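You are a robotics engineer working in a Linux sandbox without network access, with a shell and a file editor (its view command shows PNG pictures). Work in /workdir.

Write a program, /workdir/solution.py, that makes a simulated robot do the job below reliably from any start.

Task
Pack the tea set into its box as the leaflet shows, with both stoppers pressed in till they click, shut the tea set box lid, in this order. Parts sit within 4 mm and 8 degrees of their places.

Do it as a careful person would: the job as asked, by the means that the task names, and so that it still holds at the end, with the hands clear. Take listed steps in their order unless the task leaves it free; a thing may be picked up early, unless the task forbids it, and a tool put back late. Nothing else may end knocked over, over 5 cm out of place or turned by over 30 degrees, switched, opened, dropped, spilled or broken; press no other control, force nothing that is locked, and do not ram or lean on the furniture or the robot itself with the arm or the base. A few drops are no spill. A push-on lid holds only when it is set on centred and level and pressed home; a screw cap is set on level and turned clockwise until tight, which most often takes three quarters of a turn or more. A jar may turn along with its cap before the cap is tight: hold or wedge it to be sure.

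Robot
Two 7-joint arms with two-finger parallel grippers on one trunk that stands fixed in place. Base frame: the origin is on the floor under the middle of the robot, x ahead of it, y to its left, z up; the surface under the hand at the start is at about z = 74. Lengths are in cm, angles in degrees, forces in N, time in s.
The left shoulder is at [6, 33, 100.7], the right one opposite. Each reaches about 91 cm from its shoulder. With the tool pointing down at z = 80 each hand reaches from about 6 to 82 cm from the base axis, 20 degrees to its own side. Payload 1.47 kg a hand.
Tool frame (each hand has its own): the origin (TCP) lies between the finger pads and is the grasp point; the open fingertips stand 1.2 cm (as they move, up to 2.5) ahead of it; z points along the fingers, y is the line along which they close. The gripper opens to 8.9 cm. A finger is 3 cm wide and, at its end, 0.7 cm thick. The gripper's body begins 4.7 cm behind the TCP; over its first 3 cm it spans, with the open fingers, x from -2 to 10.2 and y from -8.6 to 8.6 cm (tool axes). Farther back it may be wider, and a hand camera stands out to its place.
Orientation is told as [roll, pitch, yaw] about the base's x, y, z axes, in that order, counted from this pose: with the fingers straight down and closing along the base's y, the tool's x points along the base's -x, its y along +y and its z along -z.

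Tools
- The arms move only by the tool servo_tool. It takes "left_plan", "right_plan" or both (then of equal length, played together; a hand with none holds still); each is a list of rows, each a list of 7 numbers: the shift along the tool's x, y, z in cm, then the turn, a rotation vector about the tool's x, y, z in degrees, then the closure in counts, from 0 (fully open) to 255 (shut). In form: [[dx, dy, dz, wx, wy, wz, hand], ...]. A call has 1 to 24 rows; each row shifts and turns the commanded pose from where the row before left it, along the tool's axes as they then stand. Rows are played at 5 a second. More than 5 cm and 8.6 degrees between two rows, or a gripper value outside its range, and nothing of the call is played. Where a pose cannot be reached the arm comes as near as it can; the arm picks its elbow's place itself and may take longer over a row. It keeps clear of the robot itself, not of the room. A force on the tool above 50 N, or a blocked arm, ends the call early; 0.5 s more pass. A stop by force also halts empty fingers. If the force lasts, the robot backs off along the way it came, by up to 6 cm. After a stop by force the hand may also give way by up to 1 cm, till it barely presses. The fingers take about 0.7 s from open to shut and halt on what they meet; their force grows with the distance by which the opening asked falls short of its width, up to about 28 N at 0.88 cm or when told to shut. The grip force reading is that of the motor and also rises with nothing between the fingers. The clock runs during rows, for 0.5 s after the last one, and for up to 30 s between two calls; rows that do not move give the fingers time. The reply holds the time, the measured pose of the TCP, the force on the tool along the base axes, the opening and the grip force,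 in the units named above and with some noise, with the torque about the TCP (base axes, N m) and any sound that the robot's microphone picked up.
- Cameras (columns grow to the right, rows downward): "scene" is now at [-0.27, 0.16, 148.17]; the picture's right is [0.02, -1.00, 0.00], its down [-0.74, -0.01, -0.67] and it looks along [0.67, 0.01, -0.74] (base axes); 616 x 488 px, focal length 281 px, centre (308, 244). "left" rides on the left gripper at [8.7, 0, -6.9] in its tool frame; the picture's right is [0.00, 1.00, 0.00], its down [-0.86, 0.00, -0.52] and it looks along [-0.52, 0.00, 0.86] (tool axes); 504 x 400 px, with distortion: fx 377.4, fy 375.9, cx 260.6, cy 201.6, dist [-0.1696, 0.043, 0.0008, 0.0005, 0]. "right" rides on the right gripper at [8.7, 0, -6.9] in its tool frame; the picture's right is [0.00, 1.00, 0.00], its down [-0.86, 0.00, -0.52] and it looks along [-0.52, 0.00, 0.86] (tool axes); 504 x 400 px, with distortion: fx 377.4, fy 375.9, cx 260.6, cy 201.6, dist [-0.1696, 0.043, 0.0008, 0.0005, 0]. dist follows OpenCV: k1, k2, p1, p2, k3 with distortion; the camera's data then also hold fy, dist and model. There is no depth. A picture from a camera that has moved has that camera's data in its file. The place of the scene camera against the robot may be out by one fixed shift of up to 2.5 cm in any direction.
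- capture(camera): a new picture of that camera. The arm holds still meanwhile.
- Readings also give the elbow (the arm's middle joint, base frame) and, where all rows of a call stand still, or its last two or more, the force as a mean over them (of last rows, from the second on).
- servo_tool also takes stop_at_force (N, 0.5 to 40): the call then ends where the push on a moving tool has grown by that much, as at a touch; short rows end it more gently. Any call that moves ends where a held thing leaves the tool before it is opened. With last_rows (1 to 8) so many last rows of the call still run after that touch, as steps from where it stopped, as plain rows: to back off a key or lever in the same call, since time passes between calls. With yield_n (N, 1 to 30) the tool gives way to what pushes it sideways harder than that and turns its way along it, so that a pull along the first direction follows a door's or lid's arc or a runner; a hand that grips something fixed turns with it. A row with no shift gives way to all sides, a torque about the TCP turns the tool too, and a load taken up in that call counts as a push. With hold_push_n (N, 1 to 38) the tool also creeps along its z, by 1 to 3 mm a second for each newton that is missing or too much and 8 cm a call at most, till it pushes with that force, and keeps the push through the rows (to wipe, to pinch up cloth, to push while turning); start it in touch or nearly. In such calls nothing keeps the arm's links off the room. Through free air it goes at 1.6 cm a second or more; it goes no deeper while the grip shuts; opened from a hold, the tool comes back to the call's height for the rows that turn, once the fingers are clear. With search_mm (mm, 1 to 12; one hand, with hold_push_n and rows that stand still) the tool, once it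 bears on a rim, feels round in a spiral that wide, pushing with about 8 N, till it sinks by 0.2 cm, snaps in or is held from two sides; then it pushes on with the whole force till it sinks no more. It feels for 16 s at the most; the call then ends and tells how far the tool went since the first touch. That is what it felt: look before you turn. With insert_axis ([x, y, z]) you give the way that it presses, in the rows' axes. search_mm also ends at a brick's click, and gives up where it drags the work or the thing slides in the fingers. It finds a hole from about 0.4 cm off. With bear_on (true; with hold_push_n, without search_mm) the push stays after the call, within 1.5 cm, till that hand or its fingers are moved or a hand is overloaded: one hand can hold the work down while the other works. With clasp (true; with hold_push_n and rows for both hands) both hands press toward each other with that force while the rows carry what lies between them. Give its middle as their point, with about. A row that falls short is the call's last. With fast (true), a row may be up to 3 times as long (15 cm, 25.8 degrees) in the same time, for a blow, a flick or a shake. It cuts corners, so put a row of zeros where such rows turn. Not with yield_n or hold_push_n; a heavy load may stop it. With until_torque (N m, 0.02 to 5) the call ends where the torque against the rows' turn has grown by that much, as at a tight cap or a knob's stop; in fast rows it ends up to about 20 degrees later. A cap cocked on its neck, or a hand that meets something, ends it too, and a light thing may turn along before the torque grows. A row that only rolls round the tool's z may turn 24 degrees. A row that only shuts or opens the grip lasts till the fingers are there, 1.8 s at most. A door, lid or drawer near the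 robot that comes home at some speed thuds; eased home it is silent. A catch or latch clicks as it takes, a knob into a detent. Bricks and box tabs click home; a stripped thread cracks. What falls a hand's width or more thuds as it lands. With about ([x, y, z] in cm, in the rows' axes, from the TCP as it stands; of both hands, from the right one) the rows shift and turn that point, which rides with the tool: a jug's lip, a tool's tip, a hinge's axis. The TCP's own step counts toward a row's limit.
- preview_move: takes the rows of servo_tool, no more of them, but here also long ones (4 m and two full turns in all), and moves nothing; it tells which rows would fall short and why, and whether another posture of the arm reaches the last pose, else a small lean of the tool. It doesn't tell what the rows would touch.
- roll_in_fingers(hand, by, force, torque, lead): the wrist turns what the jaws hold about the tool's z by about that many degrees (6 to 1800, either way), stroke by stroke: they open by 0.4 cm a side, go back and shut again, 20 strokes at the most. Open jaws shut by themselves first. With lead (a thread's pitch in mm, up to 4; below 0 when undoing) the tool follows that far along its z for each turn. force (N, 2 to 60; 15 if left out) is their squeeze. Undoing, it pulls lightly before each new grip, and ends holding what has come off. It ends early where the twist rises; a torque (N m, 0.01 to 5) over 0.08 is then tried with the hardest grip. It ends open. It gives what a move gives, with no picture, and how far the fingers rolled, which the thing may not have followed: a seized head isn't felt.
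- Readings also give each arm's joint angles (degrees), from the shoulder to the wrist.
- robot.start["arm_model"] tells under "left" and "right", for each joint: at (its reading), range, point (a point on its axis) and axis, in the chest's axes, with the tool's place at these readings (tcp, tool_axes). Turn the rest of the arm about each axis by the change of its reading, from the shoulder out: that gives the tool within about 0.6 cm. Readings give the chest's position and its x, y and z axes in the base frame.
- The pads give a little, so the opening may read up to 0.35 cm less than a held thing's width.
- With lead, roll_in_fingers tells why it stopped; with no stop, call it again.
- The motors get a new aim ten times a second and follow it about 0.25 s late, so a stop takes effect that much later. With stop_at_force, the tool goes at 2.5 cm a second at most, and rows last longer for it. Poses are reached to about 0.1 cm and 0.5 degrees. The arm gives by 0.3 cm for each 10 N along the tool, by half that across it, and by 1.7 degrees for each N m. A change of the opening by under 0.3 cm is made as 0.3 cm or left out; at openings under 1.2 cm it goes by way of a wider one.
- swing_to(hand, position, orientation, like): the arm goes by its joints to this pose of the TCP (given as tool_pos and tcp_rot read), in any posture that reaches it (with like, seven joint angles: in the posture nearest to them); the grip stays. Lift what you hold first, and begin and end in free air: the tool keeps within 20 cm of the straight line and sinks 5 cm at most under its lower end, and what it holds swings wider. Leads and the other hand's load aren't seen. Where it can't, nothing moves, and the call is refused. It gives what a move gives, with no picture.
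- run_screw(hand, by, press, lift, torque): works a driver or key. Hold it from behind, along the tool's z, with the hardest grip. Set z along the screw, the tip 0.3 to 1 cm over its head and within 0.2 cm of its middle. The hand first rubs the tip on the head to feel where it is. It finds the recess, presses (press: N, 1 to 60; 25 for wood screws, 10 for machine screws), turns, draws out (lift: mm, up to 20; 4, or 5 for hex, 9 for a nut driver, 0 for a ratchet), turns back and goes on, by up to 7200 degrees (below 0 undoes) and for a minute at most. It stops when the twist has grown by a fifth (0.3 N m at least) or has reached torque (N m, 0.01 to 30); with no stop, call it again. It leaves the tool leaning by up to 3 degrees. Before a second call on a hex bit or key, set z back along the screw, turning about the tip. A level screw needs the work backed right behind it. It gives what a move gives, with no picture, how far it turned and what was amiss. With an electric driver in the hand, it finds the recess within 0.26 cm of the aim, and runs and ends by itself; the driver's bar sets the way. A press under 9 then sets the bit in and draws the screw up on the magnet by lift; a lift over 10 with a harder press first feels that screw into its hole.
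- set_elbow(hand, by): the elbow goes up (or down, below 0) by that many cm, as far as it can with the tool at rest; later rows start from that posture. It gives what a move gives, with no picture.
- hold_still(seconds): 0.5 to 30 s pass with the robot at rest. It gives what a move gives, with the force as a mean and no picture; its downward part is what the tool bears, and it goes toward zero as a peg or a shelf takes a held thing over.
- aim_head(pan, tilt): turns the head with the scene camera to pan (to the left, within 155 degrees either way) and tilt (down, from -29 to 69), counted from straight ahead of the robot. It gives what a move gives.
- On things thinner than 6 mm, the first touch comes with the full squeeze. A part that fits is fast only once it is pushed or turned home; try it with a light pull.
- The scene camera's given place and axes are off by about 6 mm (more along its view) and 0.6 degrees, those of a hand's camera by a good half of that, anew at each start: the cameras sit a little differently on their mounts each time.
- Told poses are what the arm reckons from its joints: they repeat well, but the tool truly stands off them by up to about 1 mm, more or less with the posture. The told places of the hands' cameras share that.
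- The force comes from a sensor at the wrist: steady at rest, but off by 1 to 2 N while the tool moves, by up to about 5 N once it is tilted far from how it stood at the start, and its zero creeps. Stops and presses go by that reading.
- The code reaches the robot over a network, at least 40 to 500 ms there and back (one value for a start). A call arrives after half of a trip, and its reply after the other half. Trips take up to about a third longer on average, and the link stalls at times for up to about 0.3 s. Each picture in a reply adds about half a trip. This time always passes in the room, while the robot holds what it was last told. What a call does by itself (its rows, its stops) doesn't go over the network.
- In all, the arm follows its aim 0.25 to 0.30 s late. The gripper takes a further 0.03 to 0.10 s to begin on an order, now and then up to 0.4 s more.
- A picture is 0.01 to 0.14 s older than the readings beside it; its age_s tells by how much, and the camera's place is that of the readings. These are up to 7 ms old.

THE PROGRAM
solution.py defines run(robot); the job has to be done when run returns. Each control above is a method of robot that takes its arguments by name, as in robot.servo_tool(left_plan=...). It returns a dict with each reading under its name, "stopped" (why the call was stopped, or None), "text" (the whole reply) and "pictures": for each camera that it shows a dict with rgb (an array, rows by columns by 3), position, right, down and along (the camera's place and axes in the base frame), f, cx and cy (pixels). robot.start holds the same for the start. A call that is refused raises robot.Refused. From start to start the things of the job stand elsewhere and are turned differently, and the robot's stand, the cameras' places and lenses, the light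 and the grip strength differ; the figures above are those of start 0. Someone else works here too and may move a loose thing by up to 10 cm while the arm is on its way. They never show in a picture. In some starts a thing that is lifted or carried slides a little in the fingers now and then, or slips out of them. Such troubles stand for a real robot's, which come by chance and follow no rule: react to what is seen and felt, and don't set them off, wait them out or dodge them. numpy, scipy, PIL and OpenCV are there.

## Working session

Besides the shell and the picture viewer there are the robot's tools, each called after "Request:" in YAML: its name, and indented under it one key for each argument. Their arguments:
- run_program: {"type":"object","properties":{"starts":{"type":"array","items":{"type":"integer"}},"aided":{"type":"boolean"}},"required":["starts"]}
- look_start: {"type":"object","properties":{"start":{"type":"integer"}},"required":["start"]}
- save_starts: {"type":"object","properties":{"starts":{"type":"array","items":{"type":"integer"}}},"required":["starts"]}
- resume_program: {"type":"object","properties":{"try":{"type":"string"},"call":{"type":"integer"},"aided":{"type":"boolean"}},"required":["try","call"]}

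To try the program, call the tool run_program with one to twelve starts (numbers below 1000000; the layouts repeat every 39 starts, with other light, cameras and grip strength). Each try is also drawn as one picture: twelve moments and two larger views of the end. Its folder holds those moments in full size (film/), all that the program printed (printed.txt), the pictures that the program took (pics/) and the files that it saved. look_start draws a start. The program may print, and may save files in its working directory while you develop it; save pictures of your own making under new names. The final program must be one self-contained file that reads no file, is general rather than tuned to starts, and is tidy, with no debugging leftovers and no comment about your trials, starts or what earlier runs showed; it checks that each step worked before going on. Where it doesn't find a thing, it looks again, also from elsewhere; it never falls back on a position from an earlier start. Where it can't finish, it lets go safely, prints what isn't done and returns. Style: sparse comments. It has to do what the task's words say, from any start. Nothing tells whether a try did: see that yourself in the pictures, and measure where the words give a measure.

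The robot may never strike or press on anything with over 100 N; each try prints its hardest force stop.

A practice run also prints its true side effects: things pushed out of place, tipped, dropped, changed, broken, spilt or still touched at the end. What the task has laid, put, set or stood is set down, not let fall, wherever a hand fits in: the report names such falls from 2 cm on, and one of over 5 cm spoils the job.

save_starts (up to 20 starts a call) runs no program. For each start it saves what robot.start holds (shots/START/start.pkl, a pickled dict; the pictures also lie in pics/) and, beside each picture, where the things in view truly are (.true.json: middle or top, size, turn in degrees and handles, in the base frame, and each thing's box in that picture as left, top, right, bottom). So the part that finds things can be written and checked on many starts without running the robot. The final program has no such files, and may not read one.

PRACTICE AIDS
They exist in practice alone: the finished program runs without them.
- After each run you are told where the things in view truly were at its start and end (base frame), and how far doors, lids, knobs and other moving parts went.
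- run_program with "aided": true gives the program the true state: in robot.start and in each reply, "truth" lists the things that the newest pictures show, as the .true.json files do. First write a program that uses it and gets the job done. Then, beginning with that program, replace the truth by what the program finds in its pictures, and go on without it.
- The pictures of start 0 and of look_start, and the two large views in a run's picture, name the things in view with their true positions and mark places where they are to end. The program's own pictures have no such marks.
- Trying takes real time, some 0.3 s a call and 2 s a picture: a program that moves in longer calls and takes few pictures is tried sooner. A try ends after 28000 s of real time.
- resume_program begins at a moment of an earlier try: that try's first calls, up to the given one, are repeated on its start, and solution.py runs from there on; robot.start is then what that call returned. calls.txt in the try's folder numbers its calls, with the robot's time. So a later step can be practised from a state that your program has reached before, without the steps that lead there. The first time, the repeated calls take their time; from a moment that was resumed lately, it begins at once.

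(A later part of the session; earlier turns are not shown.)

```bash
cd /workdir/dev; cat > pl.py <<'EOF'
# pot and pot lid against the true box, for each picture
from pics import *
import sys
for run in sys.argv[1:]:
    P=pics(run);prev=None
    for i,p in enumerate(P):
        g=lambda n:next((t for t in p['truth'] if t['name']==n),None)
        b,pot,lid=g('tea set box'),g('celadon pot'),g('celadon pot lid')
        if not b or not pot: continue
        B=frame([*b['centre'][:2],74],yaw_of(p['box']))
        f=lambda t:t and (tuple(apply(inverse(B),np.array(t['centre'])).round(2)),t['yaw'])
        if abs(f(pot)[0][0])>10 : continue
        print(run,i,'box',b['centre'][:2],b['yaw'],'est %.2f'%yaw_of(p['box']),'pot',[float(x) for x in f(pot)[0]],pot['yaw'],'lid',lid and [float(x) for x in f(lid)[0]])
EOF
./py pl.py 052_start165 052_start160 | awk 'NR%4==0' | cut -c1-170; grep -n "POT\b\|POT_LID" ../src/a_models.py | head -20
```

```text
052_start165 42 box [57.5, 14.1] -84.0 est -83.91 pot [-3.47, 6.1, 3.2] -84.0 lid [-25.2, -6.16, 1.4]
052_start165 46 box [57.5, 14.1] -84.0 est -84.02 pot [-3.48, 6.1, 3.2] -84.0 lid [-25.18, -6.21, 1.4]
052_start165 50 box [57.5, 14.1] -84.0 est -84.41 pot [-3.52, 6.07, 3.2] -84.0 lid [-25.14, -6.38, 1.4]
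052_start165 54 box [57.5, 14.1] -84.0 est -84.09 pot [-3.49, 6.09, 3.2] -84.0 lid [-2.99, 6.04, 6.0]
052_start165 58 box [57.5, 14.1] -84.0 est -84.07 pot [-3.49, 6.09, 3.2] -84.0 lid [-2.99, 6.04, 6.0]
052_start165 62 box [57.5, 14.1] -84.0 est -84.34 pot [-3.52, 6.08, 3.2] -84.0 lid [-3.02, 6.03, 6.0]
052_start165 66 box [57.5, 14.1] -84.0 est -83.91 pot [-3.47, 6.1, 3.2] -84.0 lid [-2.97, 6.05, 6.0]
052_start165 70 box [57.5, 14.1] -84.0 est -84.06 pot [-3.49, 6.09, 3.2] -84.0 lid [-2.99, 6.04, 6.0]
052_start165 74 box [57.5, 14.1] -84.0 est -84.12 pot [-3.49, 6.09, 3.2] -84.0 lid [-3.0, 6.04, 6.0]
052_start165 78 box [57.5, 14.1] -84.0 est -84.05 pot [-3.49, 6.09, 3.2] -84.0 lid [-2.99, 6.04, 6.0]
052_start165 82 box [57.5, 14.1] -84.0 est -84.10 pot [-3.48, 6.19, 3.2] -84.0 lid [-2.99, 6.04, 6.0]
052_start165 86 box [57.5, 14.1] -84.0 est -84.10 pot [-3.48, 6.19, 3.2] -84.0 lid [-2.99, 6.04, 6.0]
052_start160 29 box [66.1, -5.8] -91.0 est -90.70 pot [-3.67, 5.86, 3.2] -94.0 lid [-24.74, 11.6, 1.4]
052_start160 33 box [66.1, -5.8] -91.0 est -90.74 pot [-3.68, 5.85, 3.2] -94.0 lid [-24.75, 11.58, 1.4]
052_start160 37 box [66.1, -5.8] -91.0 est -90.68 pot [-3.67, 5.86, 3.2] -94.0 lid [-24.74, 11.61, 1.4]
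052_start160 41 box [66.1, -5.8] -91.0 est -90.70 pot [-3.67, 5.86, 3.2] -94.0 lid [-2.77, 5.67, 6.0]
052_start160 45 box [66.1, -5.8] -91.0 est -90.65 pot [-3.67, 5.86, 3.2] -94.0 lid [-2.76, 5.67, 6.0]
052_start160 49 box [66.1, -5.8] -91.0 est -90.68 pot [-3.67, 5.86, 3.2] -94.0 lid [-2.77, 5.67, 6.0]
052_start160 53 box [66.1, -5.8] -91.0 est -90.73 pot [-3.68, 5.85, 3.2] -94.0 lid [-2.77, 5.67, 6.0]
052_start160 57 box [66.1, -5.8] -91.0 est -90.72 pot [-3.67, 5.85, 3.2] -94.0 lid [-2.77, 5.67, 6.0]
052_start160 61 box [66.1, -5.8] -91.0 est -90.74 pot [-3.68, 5.85, 3.2] -94.0 lid [-2.77, 5.66, 6.0]
052_start160 65 box [66.1, -5.8] -91.0 est -90.77 pot [-3.68, 5.85, 3.2] -94.0 lid [-2.78, 5.66, 6.0]
052_start160 69 box [66.1, -5.8] -91.0 est -90.68 pot [-3.67, 5.86, 3.2] -94.0 lid [-2.77, 5.67, 6.0]
052_start160 73 box [66.1, -5.8] -91.0 est -90.68 pot [-3.67, 5.96, 3.2] -94.0 lid [-2.77, 5.67, 6.0]
230:POT = Kind('pot', 'celadon', [(1.9, 0), (2.95, 0.57), (3.53, 1.59), (3.65, 2.5), (3.45, 3.33), (3.06, 4.0),
239:POT_LID = Kind('pot lid', 'celadon', [(1.45, 0), (1.6, 0.65), (2.01, 0.78), (2.02, 0.9), (1.7, 1.2), (0.4, 1.5),
254:SIDE_RESTS = {WHITE_CADDY: [90], BLACK_CADDY: [90], PITCHER: [96], REST: [92], PET: [98], POT_LID: [134],
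256:FAINT = {BLACK_CADDY: 1.35, BLACK_STOPPER: 1.12, POT: 1.15}    # makes up for edges that hardly show
273:         Seat(PITCHER, (6.1, 6, 0.8), 3.03), Seat(POT, (-3, 6, 0.8), 3.785),
275:         Seat(STRAINER, (0, 0, 4.2), host=PITCHER), Seat(POT_LID, (0, 0, 3.85), host=POT),
```

```bash
cd /workdir/dev; cat > pl2.py <<'EOF'
from pics import *
import sys,re
rows={}
for f in sorted(glob.glob('/workdir/runs/04[4-8]*/trace.txt')+glob.glob('/workdir/runs/05*/trace.txt')):
    last={}
    for l in open(f):
        m=re.search(r"sits_well \('([a-z ]+)', (\w+|np\.\w+), array\(\[([^\]]*)\]\), \('true', \[([^\]]*)\], 'yaw', (-?\d+), 'tilt', (\d+), 'box', \[([^\]]*)\]",l)
        if m: last[m[1]]=(np.array(eval(m[3])),np.array(eval(m[4])),int(m[5]),np.array(eval(m[7])))
    for k,v in last.items(): rows.setdefault(k,[]).append((f.split('/')[-2],v,last.get({'pot lid':'pot','strainer':'pitcher'}.get(k))))
for k,r in rows.items():
    t=np.array([v[1] for _,v,_ in r]);e=np.array([v[0][:3]-v[1] for _,v,_ in r]);d=norm(t[:,:2])
    print('%-14s n %d true mean %s sd %s  |d| 50/90/max %s  meas-true sd %s yaw max %d'%(k,len(r),t.mean(0).round(2),t.std(0).round(2),np.percentile(d,[50,90,100]).round(2),e.std(0).round(2),max(abs(v[2]) for _,v,_ in r)))
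    if r[0][2]:
        h=np.array([v[1]-H[1] for _,v,H in r if H]);print('      vs host mean',h.mean(0).round(2),'sd',h.std(0).round(2),np.percentile(norm(h[:,:2]),[50,90,100]).round(2))
EOF
./py pl2.py; sed -n 222,285p ../src/a_models.py
```

```text
white caddy    n 63 true mean [-0.01  0.03 -0.01] sd [0.07 0.09 0.03]  |d| 50/90/max [0.09 0.18 0.29]  meas-true sd [0.06 0.08 0.03] yaw max 0
black caddy    n 63 true mean [ 0.   -0.   -0.01] sd [0.08 0.09 0.03]  |d| 50/90/max [0.09 0.17 0.29]  meas-true sd [0.08 0.09 0.05] yaw max 0
pitcher        n 61 true mean [-0.01 -0.   -0.03] sd [0.06 0.07 0.03]  |d| 50/90/max [0.08 0.14 0.17]  meas-true sd [0.06 0.05 0.04] yaw max 9
pot            n 61 true mean [ 0.09 -0.01  0.02] sd [0.1  0.1  0.03]  |d| 50/90/max [0.15 0.25 0.34]  meas-true sd [0.07 0.06 0.03] yaw max 4
strainer       n 59 true mean [ 0.01  0.03 -0.03] sd [0.11 0.09 0.04]  |d| 50/90/max [0.13 0.22 0.26]  meas-true sd [0.07 0.06 0.05] yaw max 0
      vs host mean [0.02 0.04 0.  ] sd [0.1  0.09 0.03] [0.13 0.22 0.24]
pot lid        n 59 true mean [ 0.09 -0.01 -0.02] sd [0.1  0.13 0.03]  |d| 50/90/max [0.14 0.27 0.45]  meas-true sd [0.11 0.1  0.06] yaw max 3
      vs host mean [-0.01  0.01 -0.04] sd [0.09 0.09 0.04] [0.09 0.19 0.28]
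lid rest       n 58 true mean [ 0.01  0.02 -0.01] sd [0.07 0.08 0.04]  |d| 50/90/max [0.11 0.15 0.21]  meas-true sd [0.04 0.08 0.03] yaw max 0
scoop          n 58 true mean [-0.   -0.   -0.06] sd [0.07 0.08 0.07]  |d| 50/90/max [0.07 0.14 0.31]  meas-true sd [0.1  0.06 0.1 ] yaw max 1
tea pet        n 58 true mean [0.01 0.04 0.16] sd [0.07 0.09 0.04]  |d| 50/90/max [0.11 0.17 0.23]  meas-true sd [0.05 0.08 0.04] yaw max 3
cup            n 58 true mean [0.01 0.02 0.02] sd [0.1  0.1  0.04]  |d| 50/90/max [0.11 0.22 0.36]  meas-true sd [0.11 0.1  0.04] yaw max 0
black stopper  n 17 true mean [ 0.06  0.   -0.01] sd [0.1  0.12 0.04]  |d| 50/90/max [0.17 0.22 0.25]  meas-true sd [0.06 0.08 0.02] yaw max 0
white stopper  n 3 true mean [ 0.11  0.04 -0.01] sd [0.03 0.05 0.04]  |d| 50/90/max [0.14 0.15 0.15]  meas-true sd [0.04 0.08 0.04] yaw max 0

def stopper(colour):
    return Kind(f'{colour} stopper', colour, [(1.3, 0), (1.55, 0.8), (2.05, 0.82), (2.05, 1.97), (1.98, 2.05),
                                              (1.0, 2.2)], 4.05, 1.05, 1.7,
                (1.0, 2.2, 'gloss' if colour == 'black' else 'glare'))


SIDEWAYS = {a + b: 1.2 * (abs(b) > 30) for a in (0, 180) for b in (-45, -30, 0, 30, 45)}
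POT = Kind('pot', 'celadon', [(1.9, 0), (2.95, 0.57), (3.53, 1.59), (3.65, 2.5), (3.45, 3.33), (3.06, 4.0),
                              (2.14, 4.76)], 7.2, 2.0, 2.55, (1.3, 4.54, 'shade'), [(1.7, 4.54)],
           outline(circle(0.21, 4.55, 10, (4.04, 0))), 360, SIDEWAYS, [(-4.75, 1.0, 1.2, 4.6), (3.4, 1.0, 2.0, 4.8)],
           tubes=pot_tubes())
PITCHER = Kind('pitcher', 'celadon', [(2.04, 0), (2.86, 0.97), (2.91, 1.25), (2.91, 2.53), (2.5, 4.2), (2.61, 5.1),
                                      (2.5, 5.25)], 5.2, 4.2, 4.9, (1.5, 5.07, 'shade'), [(2.25, 5.07)],
               pitcher_marks(), 360, SIDEWAYS)
STRAINER = Kind('strainer', 'celadon', [(1.62, 0), (1.98, 0.95), (2.91, 1.14), (2.97, 2.3), (2.8, 2.43)],
                5.9, 1.2, 2.0, (0.9, 0.94, 'mesh'), [(1.67, 0.94)])
POT_LID = Kind('pot lid', 'celadon', [(1.45, 0), (1.6, 0.65), (2.01, 0.78), (2.02, 0.9), (1.7, 1.2), (0.4, 1.5),
                                      (0.56, 2.15), (0.38, 2.6), (0.1, 2.74)], 1.15, 1.6, 2.15, (1.4, 1.3, 'celadon'), (),
               outline(circle(0.16, 1.33, 8, (1.02, 0))), 360)
CUP = Kind('cup', 'celadon', [(1.3, 0), (2.05, 0.67), (2.26, 1.15), (2.38, 2.4), (2.55, 2.8), (2.45, 2.94)],
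           5.05, 1.95, 2.7, (1.0, 1.5, 'celadon'))
PET = Kind('tea pet', 'orange', [(1.36, 0), (1.84, 0.35), (2.0, 0.6), (2.03, 1.3), (1.95, 1.95), (1.83, 2.19),
                                 (1.1, 2.44)], 4.0, 1.05, 1.45, (0.55, 2.75, 'leaf'), (), pet_marks(), 90)
REST = Kind('lid rest', 'clay', [(1.57, 0), (1.66, 0.3), (1.68, 0.6), (1.4, 1.6), (1.58, 2.48), (1.52, 2.58)],
            3.1, 1.4, 2.3, (0.7, 2.6, 'clay'))
SCOOP = Kind('scoop', 'bamboo', [(1.5, 0), (1.5, 1.5)], 3.0, 0.65, 1.25, (0.8, 0.5, 'bamboo'),
             period=180, askew={0: 0, 180: 0}, lobes=[(x, 1.7, 0, 1.5) for x in (-4.4, -2.2, 2.2, 4.4)],
             cloud=np.array([(x, 1.5 * cos(a), 1.5 - 1.5 * sin(a)) for x in (-5.5, 5.5) for a in range(0, 181, 15)]))
WHITE_CADDY, BLACK_CADDY = caddy('white'), caddy('black')
STOPPERS = WHITE_STOPPER, BLACK_STOPPER = stopper('white'), stopper('black')
# Leans at which a part that has fallen may come to rest, besides upright and upside down.
SIDE_RESTS = {WHITE_CADDY: [90], BLACK_CADDY: [90], PITCHER: [96], REST: [92], PET: [98], POT_LID: [134],
              WHITE_STOPPER: [47, 90], BLACK_STOPPER: [47, 90]}
FAINT = {BLACK_CADDY: 1.35, BLACK_STOPPER: 1.12, POT: 1.15}    # makes up for edges that hardly show

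# The box: origin on the table under its middle, y toward the hinge.
HALF_X, HALF_Y, RIM, FOAM = 18.2, 11.2, 3.7, 3.38
LID_DEPTH, LID_WALL, LID_OPEN = 4.5, 0.45, 108
LEAFLET = np.array([(-21, -9.65, 0), (21, -9.65, 0), (21, 5.7, 26.5), (-21, 5.7, 26.5)])     # its printed face


@dataclass(eq=False)
class Seat:
    kind: Kind
    at: tuple                   # of the part's foot, in the box or on its host
    radius: float = 0           # of the pocket
    host: Kind = None


SEATS = [Seat(WHITE_CADDY, (13.7, 6, 0.8), 2.865), Seat(BLACK_CADDY, (-13.7, 6, 0.8), 2.865),
         Seat(PITCHER, (6.1, 6, 0.8), 3.03), Seat(POT, (-3, 6, 0.8), 3.785),
         Seat(WHITE_STOPPER, (0, 0, 4.2), host=WHITE_CADDY), Seat(BLACK_STOPPER, (0, 0, 4.2), host=BLACK_CADDY),
         Seat(STRAINER, (0, 0, 4.2), host=PITCHER), Seat(POT_LID, (0, 0, 3.85), host=POT),
         Seat(REST, (12, -0.9, 2.2), 1.82), Seat(SCOOP, (0.5, -1.3, 2.8)), Seat(PET, (-12, -0.9, 2.2), 2.16),
         *[Seat(CUP, (5.85 * (i - 2.5), -7.1, 1.9), 2.48) for i in range(6)]]
KINDS = list(dict.fromkeys(seat.kind for seat in SEATS))


def box_edges():
    pockets = np.concatenate([outline(circle(s.radius, FOAM, 40, s.at)) for s in SEATS if s.radius])
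    slot = (np.abs(pockets[:, 0, 0] + 3) < 4) & (np.abs(pockets[:, 0, 1] - 6) < 1.5)
    return np.r_[pockets[~slot], outline(rectangle(-5.14, 6.14, -2.94, 0.34, FOAM), 0.4),
                 outline([(-6.9, 7.05, FOAM), (-9.1, 7.05, FOAM), (-9.1, 4.95, FOAM), (-6.9, 4.95, FOAM)], 0.4, False)]
```

```bash
cd /workdir/dev; cat >> pl2.py <<'EOF'
for k,r in rows.items():
    for run,v,_ in r:
        if norm(v[1][:2])>0.3 or abs(v[2])>4: print(run,k,'meas',v[0].round(2),'true',v[1],v[2],'box',v[3])
r=rows['pot'];print('pot meas mean',np.mean([v[0] for _,v,_ in r],0).round(2));r=rows['pot lid'];print('lid meas mean',np.mean([v[0] for _,v,_ in r],0).round(2))
print('pitcher yaws',sorted(v[2] for _,v,_ in rows['pitcher']))
EOF
./py pl2.py | tail -n +15; grep -n -A16 "def _true\|'true'" trace.py | head -50
```

```text
046_start4 pitcher meas [ 0.06  0.02  0.11 -0.3  -0.54 -9.43] true [-0.05 -0.05  0.02] -9 box [ 0.06 -0.05]
047_start10 pitcher meas [ 0.04  0.03  0.05 -0.62 -0.27  1.45] true [-0.12  0.12 -0.01] 6 box [-0.11 -0.15]
051_start157 pot meas [ 0.09  0.15  0.04 -0.32  0.41 -0.33] true [0.23 0.25 0.03] -2 box [-0.07  0.11]
047_start5 pot lid meas [ 0.04  0.14  0.11  3.    0.11 11.22] true [-0.1   0.3  -0.04] 1 box [-0.05 -0.17]
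048_start136 pot lid meas [  0.01  -0.04   0.11  -2.34  -1.23 -11.41] true [ 0.07 -0.35 -0.05] -1 box [0.01 0.  ]
051_start157 pot lid meas [ 0.12  0.13  0.07 -0.17  1.05  7.64] true [0.29 0.34 0.04] -1 box [-0.06  0.04]
052_start160 pot lid meas [-0.07 -0.1   0.03  0.69 -2.02 -0.  ] true [ 0.24 -0.33 -0.01] -2 box [0.04 0.22]
052_start167 pot lid meas [-0.03  0.01  0.    0.33 -0.36  0.  ] true [-0.29 -0.2  -0.02] 2 box [ 0.16 -0.31]
046_start4 scoop meas [-0.06  0.06  0.16 -0.08 -1.3   0.04] true [0.31 0.01 0.34] 0 box [ 0.02 -0.05]
050_start148 cup meas [-0.02  0.01  0.18 -0.21  1.17  0.  ] true [0.18 0.31 0.01] 0 box [-0.1  -0.01]
050_start151 cup meas [ 0.18 -0.03  0.16  0.53  0.86 -0.  ] true [0.2  0.26 0.06] 0 box [-0.31  0.1 ]
pot meas mean [ 0.07 -0.01  0.04 -0.26  0.26  0.38]
lid meas mean [ 0.06  0.03  0.05 -0.23 -0.02 -0.56]
pitcher yaws [-9, -4, -3, -3, -2, -2, -1, -1, -1, -1, -1, -1, -1, -1, -1, 0, 0, 0, 0, 0, 0, 0, 0, 0, 0, 0, 0, 0, 0, 0, 0, 0, 0, 0, 0, 0, 0, 0, 0, 0, 0, 1, 1, 1, 1, 1, 1, 1, 1, 1, 1, 1, 2, 2, 2, 2, 2, 3, 3, 4, 6]
54:def _true(part):
55-    tr = _P.robot.truth; box = [t for t in tr if t['name'] == 'tea set box']; key = part.kind.name.split()[-1]
56-    ts = [t for t in tr if t['name'].endswith(key)]
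57-    if not ts: return None
58-    t = min(ts, key=lambda t: norm(np.array(t['centre']) - apply(part.pose, (0, 0, part.kind.height / 2))))
59-    ref = _P.world.seat_pose(part.seat) if part.seat else part.pose
60-    be = np.r_[np.array(box[0]['centre'][:2]) - _P.world.box[:2, 3], 0] if box else np.zeros(3)
61-    d = (np.array(t['centre']) - be * bool(part.seat) - apply(ref, (-0.75 * (part.kind is POT), 0, part.kind.height / 2))) @ ref[:3, :3]
62:    return None if norm(d) > 3 else ('true', d.round(2).tolist(), 'yaw', round(wrap(t['yaw'] - yaw_of(ref), part.kind.period or 1e-9)), 'tilt', t.get('tilt'), 'box', be[:2].round(2).tolist())
63-def _meth(cls, name, show):
64-    f = getattr(cls, name)
65-    def w(self, *a, **k):
66-        r = f(self, *a, **k); _say('  ##', name, show(self, a, r)); return r
67-    setattr(cls, name, w)
68-_meth(Packer, 'calibrate', lambda s, a, r: (a[0].eye, a[0].balance, s.world.box[:3, 3], round(yaw_of(s.world.box), 2)))
69-_meth(World, 'note', lambda s, a, r: 'missing ' + ','.join(k.name for k in s.missing().elements()) + ' | extra ' + ','.join(k.name for k in (Counter(p.kind for p in s.parts) - Counter(q.kind for q in SEATS)).elements()))
70-_meth(Packer, 'reach_for', lambda s, a, r: (a[0].kind.name, a[0].at, round(yaw_of(a[0].pose)), r.arm.side, r.take, r.put, r.short, _true(a[0])))
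71-_meth(Packer, 'feel_down', lambda s, a, r: (r, round(a[0].state[2] - a[1][2], 2)))
72-_meth(Packer, 'check_box', lambda s, a, r: (s.world.angle, s.world.box[:2, 3], yaw_of(s.world.box)))
73-_meth(Packer, 'seek', lambda s, a, r: (a[1].kind.name, a[1].at, [(t['name'], t['centre'], t.get('tilt')) for t in s.robot.truth if t.get('tilt', 0) > 3 or norm(np.array(t['centre'][:2]) - a[1].at[:2]) < 6]))
74-_any = any_way_up
75-def any_way_up(views, kind, point, level):
76-    T, m = _any(views, kind, point, level); _say('  ## any_way_up', kind.name, level, 'match %.2f lean %.0f dir %.0f' % (m, lean_of(T), bearing(T[:3, 2])), apply(T, UP * kind.height / 2)); return T, m
77-_meth(Packer, 'sits_well', lambda s, a, r: (a[1].kind.name, bool(r), twist(inverse(s.world.seat_pose(a[1].seat)) @ a[1].pose), _true(a[1])))
78-_Packer = Packer
```

```bash
cd /workdir/dev; sed -n 44,52p /workdir/runs/052_start172/trace.txt | cut -c1-420; ./py v1.py 052_start172 1.2 11 12 13
```

```text
25 55 r travel>park>go>swing 0 [ 27.98 -47.98 112.  ] [  0.1  10.1 169.8] F [ 0.  -0.1 -0.1] o 8.89 0.0 J [-37 -48  -1 133   4  86 -28] M [ 0.02 -0.01  0.  ] 
26 58 l survey>travel>go>swing 0 [56.19 43.68 93.6 ] [ -0.2  59.9 129.9] F [-2.2  0.8  0.5] o 8.89 0.1 J [ -31    9   -2  126   72   65 -129] M [-0.02 -0.11  0.16] 
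27 PIC 12 left attempt>survey>look>look
  ## note missing black caddy,pitcher,pot,black stopper,scoop,tea pet | extra 
28 61 l survey>travel>go>swing 0 [45.29 36.75 98.6 ] [ -0.2  30.8 100.7] F [-0.9  0.9  0.1] o 8.89 0.0 J [ -26  -12    3  130   33   72 -114] M [-0.11 -0.1   0.05] 
29 PIC 13 left attempt>survey>look>look
  ## note missing pitcher,scoop,tea pet | extra black caddy
30 65 l survey>travel>go>swing 0 [69.55 27.78 89.07] [-0.6 74.9 93.4] F [-2.4  1.9  0.5] o 8.89 0.0 J [ -17   52    0   74   70   91 -129] M [-0.01 -0.08  0.32] 
31 PIC 14 left attempt>survey>look>look
```

View /workdir/dev/v.png

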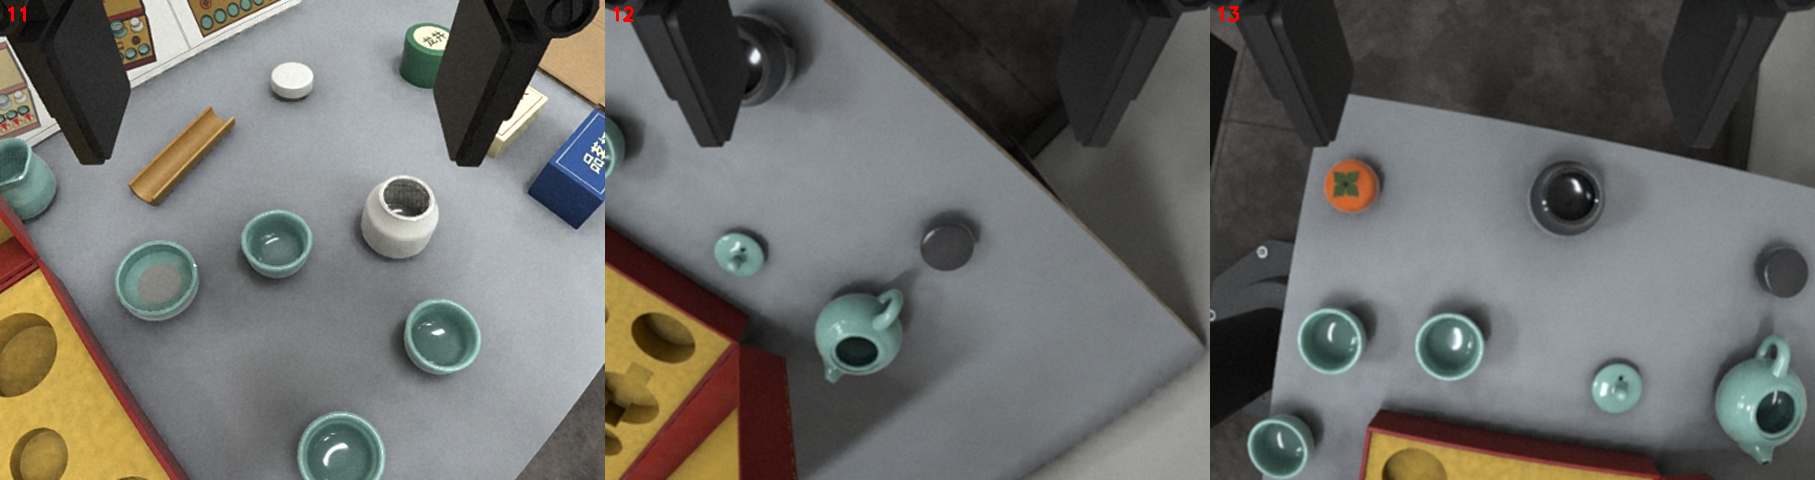

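```bash
cd /workdir/dev; cat > c34.py <<'EOF'
from ed import *
sub(G,"""                host = next(part for part in world.parts if part.kind is seat.host)
                target[:2, 3] = apply(host.pose, seat.at)[:2]
""","""                target[:2, 3] = (target[:3, 3] + apply(world.filling(host_seat(seat)).pose, seat.at))[:2] / 2
""")
sub(E,"""        host = next((s for s in SEATS if s.kind is seat.host), None)
        return (self.seat_pose(host) if host else self.box) @ frame(seat.at)
""","""        return (self.seat_pose(host_seat(seat)) if seat.host else self.box) @ frame(seat.at)
""")
sub(E,"""        return all(empty.kind is not seat.host for empty in self.empty_seats())
""","""        return not seat.host or self.filling(host_seat(seat))
""")
sub(A,"""def box_edges():
""","""def host_seat(seat):
    return next(other for other in SEATS if other.kind is seat.host)


def box_edges():
""")
EOF
python3 c34.py; sh build.sh; grep -n "world.parts\|self.parts" ../src/f_plan.py; python3 sumrun.py 052 | cut -c1-250 | head -60
```

```text
159(3) 394 calls: 76! Setback: no grip for the pitcher
160(4) 374 calls: 186 sit pot lid True [0.24, -0.33, -0.01] y-2 t0
165(9) 439 calls: 124 LEFT TOOL | 124! left hand did not arrive: stopped (left hand): the hel | 124 LEFT TOOL | 151 sit pot True [0.28, 0.1, -0.04] y0 t0
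166(10) 434 calls: 
167(11) 389 calls: 74 rim black caddy | 88! pitcher is not where it was seen | 203 sit pot lid True [-0.29, -0.2, -0.02] y2 t0
168(12) 425 calls: 80! black caddy is not where it was seen
169(13) 407 calls: 
170(14) 442 calls: 291 rim scoop
171(15) 592 calls: 124 rim pitcher
172(16) 671 calls: 225! black stopper does not go into its place | 280! black stopper does not go into its place | 323 LEFT TOOL | 324 thud | 327! black stopper slipped out of the fingers | 556! Setback: no black stopper was found
```

```bash
cd /workdir; cat src/f_plan.py
```

```text
# ---------------------------------------------------------------- planning

LEANS = (0, 20, 70, 90)     # at which a toppled part is let go, the first that can be reached
TILTS = np.array([0, 12, 24, 36, 48, 60, -12.0])
TRUNK = np.array([(x, y, z, 8) for x, y in ((6, 33), (6, -33), (2, 0)) for z in (78, 88, 98)], float)


def hand_balls(opening, load):
    """The hand with what it holds, and with the leeway that each of its pieces needs."""
    balls = np.r_[finger_balls(opening), BODY_BALLS]
    balls[:, 3] += np.clip(0.12 * (-1 - balls[:, 2]), 0, 1)
    return np.r_[balls, np.c_[apply(load.pose, load.kind.hull), np.full(len(load.kind.hull), 0.05)]] if load else balls


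def grip_state(kind, pose, heading, tilt):
    """Tool states at which the pads bear on the part at the height of its contact."""
    s, c = np.abs(sin(tilt)) + 1e-6, cos(tilt)
    h = np.maximum(kind.contact - kind.tips, 1.2 * s)
    x = np.minimum(h / (2 * s) - 1.5, 0) * np.sign(tilt)
    z = tip_ahead(kind.width) - np.where(h < 3 * s, h / 2, h - 1.5 * s) / c
    states = np.c_[np.zeros((len(tilt), 3)), heading, tilt]
    R = tool_frame(states)
    return shifted(states, apply(pose, (0, 0, kind.contact)) - R[:, :3, 0] * x[:, None] - R[:, :3, 2] * z[:, None])


@dataclass
class Way:
    """How one arm takes a part and where it brings it."""
    cost: float
    arm: Arm
    take: np.ndarray
    put: np.ndarray
    short: float                # how far over its place the part has to be let go


@dataclass
class LidMove:
    """How one arm leads the lid from one angle to another."""
    cost: float
    arm: Arm
    handle: Handle
    stance: np.ndarray          # heading against the box, and the handle's place across the pad
    angles: np.ndarray
    tilts: np.ndarray
    shy: float = 0              # by how much the fingers stay back, after they touched the lid
    idle: np.ndarray = None     # the force that the free hand reads

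    def state(self, box, angle):
        order = np.argsort(self.angles)
        options = np.array([[*self.stance, np.interp(angle, self.angles[order], self.tilts[order])]])
        return self.arm.chain.unwound(backed_off(lid_pinch(box, angle, self.handle, options)[0], self.shy))

    def reversed(self):
        return replace(self, angles=self.angles[::-1], tilts=self.tilts[::-1])


def pinch(point, heading, width, options):
    """States that have the point just behind the fingertips, for options (turn, place across the pad, tilt)."""
    states = np.c_[np.zeros((len(options), 3)), heading + options[:, 0], options[:, 2]]
    R = tool_frame(states)
    return shifted(states, point - R[:, :3, 0] * options[:, 1:2] - R[:, :3, 2] * (tip_ahead(width) - 0.5))


def lid_pinch(box, angle, handle, options):
    return pinch(apply(lid_frame(box, angle), handle.point), yaw_of(box), handle.width, options)


def upright_tilt(held):
    """The tool's tilt at which a part, given by its pose in the tool frame, stands upright."""
    return np.degrees(np.arctan2(held[0, 2], -held[2, 2]))


def lazy_path(length, passable, budget):
    """A short path from node 0 to node 1, for which only so many edges are tried."""
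    length, known = length + 0.8, {}
    while len(known) < budget:
        before, path = dijkstra(length, indices=0, return_predecessors=True)[1], [1]
        while path[0] > 0:
            path.insert(0, int(before[path[0]]))
        if path[0] < 0:
            break
        for i, j in itertools.pairwise(path):
            if (i, j) not in known:
                known[i, j] = passable(i, j)
            if not known[i, j]:
                for node in (i, j):
                    longer = length[node] > 0.7 * length[i, j]
                    length[node, longer] += 0.05
                    length[longer, node] += 0.05
                length[i, j] = np.inf
                break
        else:
            return path
    return None


@contextmanager
def moved(part, pose):
    was, part.pose = part.pose, pose
    try:
        yield
    finally:
        part.pose = was


class Planner:
    def __init__(self, world, arms):
        self.world, self.arms = world, arms
        self.parked = {arm: arm.balls(arm.posture_at(arm.home)) for arm in arms}
        self.holds = {}         # the arms that hold the lid, with the room they take up
        self.setbacks = []      # (arm, state) at which something went wrong
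        self.random = np.random.default_rng(0)

    def robot_balls(self, arm):
        return np.vstack([TRUNK] + [taken for other, taken in {**self.parked, **self.holds}.items() if other is not arm])

    def hand_room(self, arm, poses, opening, load, ignore=None):
        balls = hand_balls(opening, load)
        return self.world.gaps(apply(poses, balls[:, :3]), balls[:, 3], self.robot_balls(arm), ignore)

    def link_room(self, arm, joints, lenience=0):
        other_arm = self.robot_balls(arm)[len(TRUNK):] - [0, 0, 0, lenience]
        return self.world.gaps(*arm.chain.balls(joints), other_arm) - 1

    def room(self, arm, states, opening, load=None, ignore=None, least=0.0):
        """The clearance at each state, negative where it collides or is out of reach."""
        gap = self.hand_room(arm, tool_frame(states), opening, load, ignore)
        free = np.flatnonzero(gap > least)
        if len(free):
            joints, reached = arm.chain.solve(states[free])
            gap[free] = np.where(reached, np.minimum(gap[free], self.link_room(arm, joints)), -1)
        return gap

    def route(self, arm, goal):
        """Postures from where the arm is to the goal, with a free swing from each to the next."""
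        ends = np.array([arm.state, arm.chain.unwound(goal)])
        stops = [arm.posture, arm.posture_at(ends[1])]

        def clearance(joints, poses):
            return np.minimum(self.hand_room(arm, poses, arm.opening, arm.load), self.link_room(arm, joints, 2.5))

        end_poses = np.array([stop[1] for stop in stops])
        slack, margin = clearance(np.array([stop[0] for stop in stops]), end_poses) - 0.15, 1.5

        def needed(poses):
            away = norm(((poses[:, None] - end_poses) * [4, 4, 4, 1]).reshape(len(poses), 2, 16))
            return np.minimum((slack + 0.15 * away).min(1), margin)

        def free(a, b):
            joints, poses = arm.chain.sweep(a, b)
            path = poses[:, :3, 3]
            return (norm(path - np.linspace(path[0], path[-1], len(path))).max() < 17
                    and path[:, 2].min() > min(path[0, 2], path[-1, 2]) - 4
                    and (clearance(joints, poses) > needed(poses)).all())

        if free(*stops):
            return stops[1:]
        lid = cuboid(lid_frame(self.world.box, self.world.angle), (-HALF_X - 5, HALF_X + 5), (-9, 2 * HALF_Y + 4), (0, LID_DEPTH))
        for count, shyness, margin in ((150, 0.1, 1.5), (300, 0.03, 1.5), (0, 0, 1.2), (300, 0, 0.8), (500, 0, 0.8)):
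            states = np.vstack([self.waypoints(ends, count, arm.load is not None), *arm.trail[-12:] * (arm.load is None)])
            states = states[self.room(arm, states, arm.opening, arm.load) > needed(tool_frame(states))]
            nodes = stops + list(zip(arm.chain.solve(states)[0], tool_frame(states)) if len(states) else ())
            joints, places = np.array([node[0] for node in nodes]), np.r_[ends, states][:, :3]
            length = np.abs(joints[:, None] - joints).max(2) + 0.02 * norm(places[:, None] - places)
            length += 20 * ~np.array([in_sight(place, places, [lid]) for place in places])
            # A load is carried low, where a slip does least harm.
            height = np.maximum(places[:, 2] - ends[0, 2] - 1, 0) * shyness * (arm.load is not None)
            if path := lazy_path(length * (1 + height[:, None] + height), lambda i, j: free(nodes[i], nodes[j]), 300 + count):
                return [nodes[k] for k in path[1:]]
        raise Mishap('no free way for the hand')

    def waypoints(self, ends, count, level):
        share = self.random.random((count, 1))
        turned = np.clip(share + self.random.normal(0, 0.6, (count, 1)), 0, 1)
        nodes = ends[0] + np.c_[share, share, share, turned, turned] * (ends[1] - ends[0])
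        noise = self.random.normal(size=(count, 5)) * self.random.choice([3, 8, 18], (count, 1))
        noise[:, 2] = np.abs(noise[:, 2]) * self.random.choice([0.2, 1.3], count)
        nodes += noise * [1, 1, 1, 2, 0 if level else 1]
        near = [move for end in ends for d in (1.5, 3, 5, 9, 15, 24, 34) for move in (shifted(end, UP * d), backed_off(end, d))]
        return np.r_[nodes[nodes[:, 0] > 24], near]

    def misgivings(self, arm, states):
        return 3 * sum(norm((states - state) * [1, 1, 1, 0.1, 0.15]) < 3.5 for other, state in self.setbacks if other is arm)

    def grips(self, arm, part, pose, may_drop):
        """For each heading and tilt: the tool state, its cost, and how far it has to stay above."""
        kind = part.kind
        options = grid(list(kind.askew), TILTS)
        states = arm.chain.unwound(grip_state(kind, pose, yaw_of(pose) + options[:, 0], options[:, 1]))
        cost, short = np.repeat([*kind.askew.values()], len(TILTS)) + 0.0, np.zeros(len(states))
        for height in (HOVER, 2.5, 1.2, 0.9, 0.6, 0.3, 0):
            alive = np.flatnonzero(np.isfinite(cost) & (short == 0))
            if len(alive):
                lifted = shifted(states[alive], UP * height)
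                gap = self.room(arm, lifted, part.gape, ignore=part)
                if height < 1:
                    gap = np.minimum(gap, self.hand_room(arm, tool_frame(lifted), kind.width, None, part))
                stop = (gap <= 0.08) & (height < 0.7) & may_drop
                short[alive[stop]] = height + 0.3
                cost[alive] += np.where(stop | (gap > 0.08), -0.25 * np.clip(gap, 0, 1.5), np.inf)
        wrist = norm(backed_off(states, 24.7)[:, :3] - arm.chain.shoulder)
        twist = np.abs(states[:, 3] - arm.chain.azimuth(states))
        cost += (0.025 * np.abs(options[:, 1]) + 2 * short + 0.08 * np.maximum(wrist - 58, 0)
                 + 0.02 * np.maximum(twist - 130, 0))
        cost += np.inf if part.toppled or self.world.overhung(kind, pose) else self.misgivings(arm, states)
        shape = (-1, len(TILTS))
        return states.reshape(*shape, 5), cost.reshape(shape), short.reshape(shape)

    def way(self, part, target, arms):
        """The best way to bring the part to the target pose in one grip, or None."""
        kind, ways = part.kind, []
        askew = np.array(list(kind.askew))
        mismatch = np.where(wrap(askew[:, None] - askew, kind.period or 15) == 0, 0, np.inf)
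        for arm in arms:
            takes, taking, shy = self.grips(arm, part, part.pose, not self.world.on_table(part.at))
            if np.isfinite(taking).any():
                puts, putting, short = self.grips(arm, part, target, kind not in STOPPERS)
                if kind is SCOOP and self.world.in_box(target[:3, 3]):
                    putting[(short > 0) | (TILTS > 24)] = np.inf
                away = np.abs(takes - arm.state)
                taking += 0.002 * away[..., 3] + 0.3 * (away[..., 3:].max(-1) > 8) + 0.4 * (norm(arm.state - arm.home) < 5)
                cost = taking[:, None] + putting + mismatch[..., None] + 0.003 * np.abs(takes[:, None, :, 3] - puts[..., 3])
                a, b, t = np.unravel_index(cost.argmin(), cost.shape)
                if np.isfinite(cost[a, b, t]):
                    take, put = shifted(takes[a, t], UP * shy[a, t]), shifted(puts[b, t], UP * shy[a, t])
                    ways.append(Way(cost[a, b, t], arm, take, put, max(short[b, t] - shy[a, t], 0)))
        return min(ways, key=lambda way: way.cost, default=None)

    def taking_cost(self, part, arms):
        return min(self.grips(arm, part, part.pose, False)[1].min() for arm in arms)

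    def staging(self, part, arms, seat, shunned=None):
        """A place on the table to which these arms can bring the part, and from which it can be packed."""
        world = self.world
        takers = [arm for arm in arms if self.taking_cost(part, [arm]) < np.inf]
        spots = [spot for spot in world.free_spots(part) if takers and not (shunned and shunned.crowded_from(spot))]
        for spot, turn in itertools.product(spots, range(0, part.kind.period or 1, 45)):
            target = frame(spot, yaw_of(world.box) + turn)
            if all(norm(state[:2] - spot[:2]) > 4 for _, state in self.setbacks) and self.way(part, target, takers):
                with self.supposing(LID_OPEN, {}), moved(part, target):
                    if self.way(part, world.seat_pose(seat), self.arms):
                        return target
        return None

    def righting(self, part, arms):
        """The best way to set a toppled part on its foot or else to lay it within reach, or None."""
        kind, axis = part.kind, part.pose[:3, 2]
        options = grid(range(0, 360, 180 if norm(axis[:2]) > 0.15 else 30), (-0.9, 0, 0.9), np.arange(-42, 70, 6))
        grips = pinch(apply(part.pose, UP * kind.belly), bearing(axis), part.width, options)
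        places = np.array([(*spot, heading) for spot in self.world.free_spots(part) for heading in range(0, 360, 30)])

        def costs(arm, states, slack):
            gap = np.minimum(*(self.room(arm, shifted(states, UP * h), part.gape, ignore=part) for h in (slack, HOVER)))
            return np.where(gap > 0.1, self.misgivings(arm, states) - np.minimum(gap, 1), np.inf)

        for lean in LEANS if len(places) and part.toppled else ():
            ways = []
            for arm in arms:
                takes = arm.chain.unwound(grips)
                for take, taking in zip(takes, costs(arm, takes, 0) + np.abs(options[:, 1]) + 0.02 * np.abs(takes[:, 4] - 12)):
                    held = inverse(tool_frame(take)) @ part.pose
                    tilt = upright_tilt(held) - np.copysign(lean, upright_tilt(held))
                    if taking < np.inf and -44 < tilt < 70 and taking < 1 + min((way.cost for way in ways), default=9):
                        puts = np.c_[0 * places[:, :3], places[:, 3], np.full(len(places), tilt)]
                        poses = tool_frame(puts) @ held
                        body = apply(poses, kind.body[::4])
                        puts = arm.chain.unwound(shifted(puts, places[:, :3] - np.c_[body.mean(1)[:, :2], body[..., 2].min(1)]))
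                        outward = (poses[:, :2, 2] * (places[:, :2] - arm.chain.shoulder[:2])).sum(1)
                        cost = (taking + costs(arm, puts, 0.6) + 0.02 * abs(tilt - 12) + 0.05 * outward
                                + norm((puts - take)[:, :4] * [0.04, 0.04, 0, 0.008]) + np.linspace(0, 1.5, len(places)))
                        ways += [Way(cost.min(), arm, take, puts[cost.argmin()], 0)] * bool(cost.min() < np.inf)
            if ways:
                return min(ways, key=lambda way: way.cost)
        return None

    def towing(self, part, arms):
        """For a scoop that lies across the reach: an arm, and the states in which its shut fingers tow it.

        They hook one end round, or, where they cannot get behind it, stroke it nearer by its top.
        """
        def unhindered(poses):
            middle = apply(poses, grid(np.linspace(-4.5, 4.5, 5), [0], [2.5]))
            return poses[np.minimum.accumulate(self.world.gaps(middle, np.full(5, 1.2), TRUNK, part)) > 0]

        if part.kind is not SCOOP or self.world.overhung(SCOOP, part.pose):
            return None
        options = []
        for end, arm in itertools.product((1, -1), arms):
            far = np.sign(part.pose[:3, 1] @ (part.at - arm.chain.shoulder))
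            poses, costs = unhindered(np.array([part.pose @ frame((-5 * end, 0, 0), -far * end * a) @ frame((5 * end, 0, 0))
                                                for a in range(0, 56, 5)])), []
            for pose in poses:
                with moved(part, pose):
                    costs.append(min(self.taking_cost(part, [arm]), 5))
            paths = [(np.mean(costs[last - 2:last + 2]) + 0.1 * last, apply(poses[:last + 1], [(4 * end, 2 * far, 1.5)])[:, 0], 1.15)
                     for last in range(3, len(poses)) if costs[last] < 5]
            if len(unhindered(part.pose[None] @ frame((0, -2.2 * far, 0)))):
                paths.append((9, apply(part.pose, [(4 * end, (0.8 - d) * far, 1.5) for d in range(5)]), 0.7))
            for cost, path, dip in paths:
                if (states := self.towing_states(part, arm, path, dip)) is not None:
                    options.append((cost + self.misgivings(arm, states[1]), arm, states))
        return min(options, key=lambda option: option[0])[1:] if options else None

    def towing_states(self, part, arm, path, dip):
        """States that lower the near face of the shut fingers onto the path and lead it along, or None."""
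        tilts, path = np.arange(14, 53, 2), np.r_[path[:1] + UP * HOVER, path]
        face = np.c_[0 * tilts - 1.5, 0 * tilts, tip_ahead(0) - dip / cos(tilts)]
        for swivel in (0, 20, -20, 40, -40):
            states = np.c_[np.zeros((len(tilts), 3)), 0 * tilts + bearing(part.at - arm.chain.shoulder) + swivel, tilts]
            states = np.array([shifted(states, point - apply(tool_frame(states), face[:, None])[:, 0]) for point in path])
            free = self.room(arm, states.reshape(-1, 5), 0, ignore=part).reshape(len(path), -1) > 0.1
            choice = np.where(free, np.abs(tilts - 34), np.inf).argmin(1)
            if free.any(1).all() and np.abs(np.diff(tilts[choice])).max() < 7:
                return states[np.arange(len(path)), choice]
        return None

    @contextmanager
    def supposing(self, angle, holds):
        before = self.world.angle, self.holds
        self.world.angle, self.holds = angle, holds
        try:
            yield
        finally:
            self.world.angle, self.holds = before

    def lid_move(self, arm, handle, start, end, holds):
        """The best way to lead the lid down by this handle, or None; at the start other arms may hold it."""
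        tilts, angles = np.arange(-20, 91, 4), np.linspace(start, end, min(10, 1 + (start - end) // 4))
        options = grid((90,) if handle.follows else (90, -90), handle.places, tilts)
        change = np.abs(tilts[:, None] - tilts - 4 * handle.follows)
        history, costs = [], options[:, 1].reshape(-1, len(tilts))**4 + 15 / handle.point[1]
        for angle in angles:
            states = arm.chain.unwound(lid_pinch(self.world.box, angle, handle, options))
            with self.supposing(angle, holds if angle == start else {}):
                gap = self.room(arm, states, handle.gape)
                if angle in (start, end):
                    gap[self.room(arm, backed_off(states, HOVER), handle.gape) < 0.1] = -1
            reach = np.maximum(norm(backed_off(states, 24.7)[:, :3] - arm.chain.shoulder) - 58, 0)
            here = 0.015 * reach + 1.5 * np.maximum(0.5 - gap, 0) + self.misgivings(arm, states)
            here = np.where(gap > 0.12, here, np.inf).reshape(costs.shape)
            total = costs[:, None, :] + np.where(change < 13, (0.02 if handle.follows else 0.003) * change**2, np.inf)
            history.append(total.argmin(2))
            costs = total.min(2) + here
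            if not np.isfinite(costs).any():
                return None
        row, column = np.unravel_index(costs.argmin(), costs.shape)
        columns = [column]
        for choice in history[:0:-1]:
            columns.insert(0, choice[row, columns[0]])
        return LidMove(costs.min(), arm, handle, options[row * len(tilts), :2], angles, tilts[columns])

    def taken_up(self, move):
        """The room that the arm takes up at the end of its move."""
        return {move.arm: move.arm.balls(move.arm.posture_at(move.state(self.world.box, move.angles[-1])))}

    def lid_moves(self, arms, end):
        """Moves after which one of these arms has the lid at this angle by its tab.

        Where the tab of the open lid is too far off, the other arm first brings it nearer by the lid's side.
        """
        plans = [[move] for arm in arms if (move := self.lid_move(arm, TAB, LID_OPEN, end, {}))]
        for (helper, arm), side, angle in itertools.product(itertools.permutations(self.arms), LID_SIDES, (92, 84, 68, 60)):
            if arm in arms and all(len(plan) > 1 for plan in plans):
                first = self.lid_move(helper, side, LID_OPEN, angle, {})
                if second := first and self.lid_move(arm, TAB, angle, end, self.taken_up(first)):
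                    plans.append([first, second])
        return min(plans, key=lambda plan: sum(move.cost for move in plan), default=[])

    def lowerings(self):
        """Ways to get the lid out of the way: its moves, the angle, and the arm that holds it there."""
        for arm, angle in itertools.product(self.arms, (20, 45)):
            if moves := self.lid_moves([arm], angle):
                yield moves, angle, self.taken_up(moves[-1])
```

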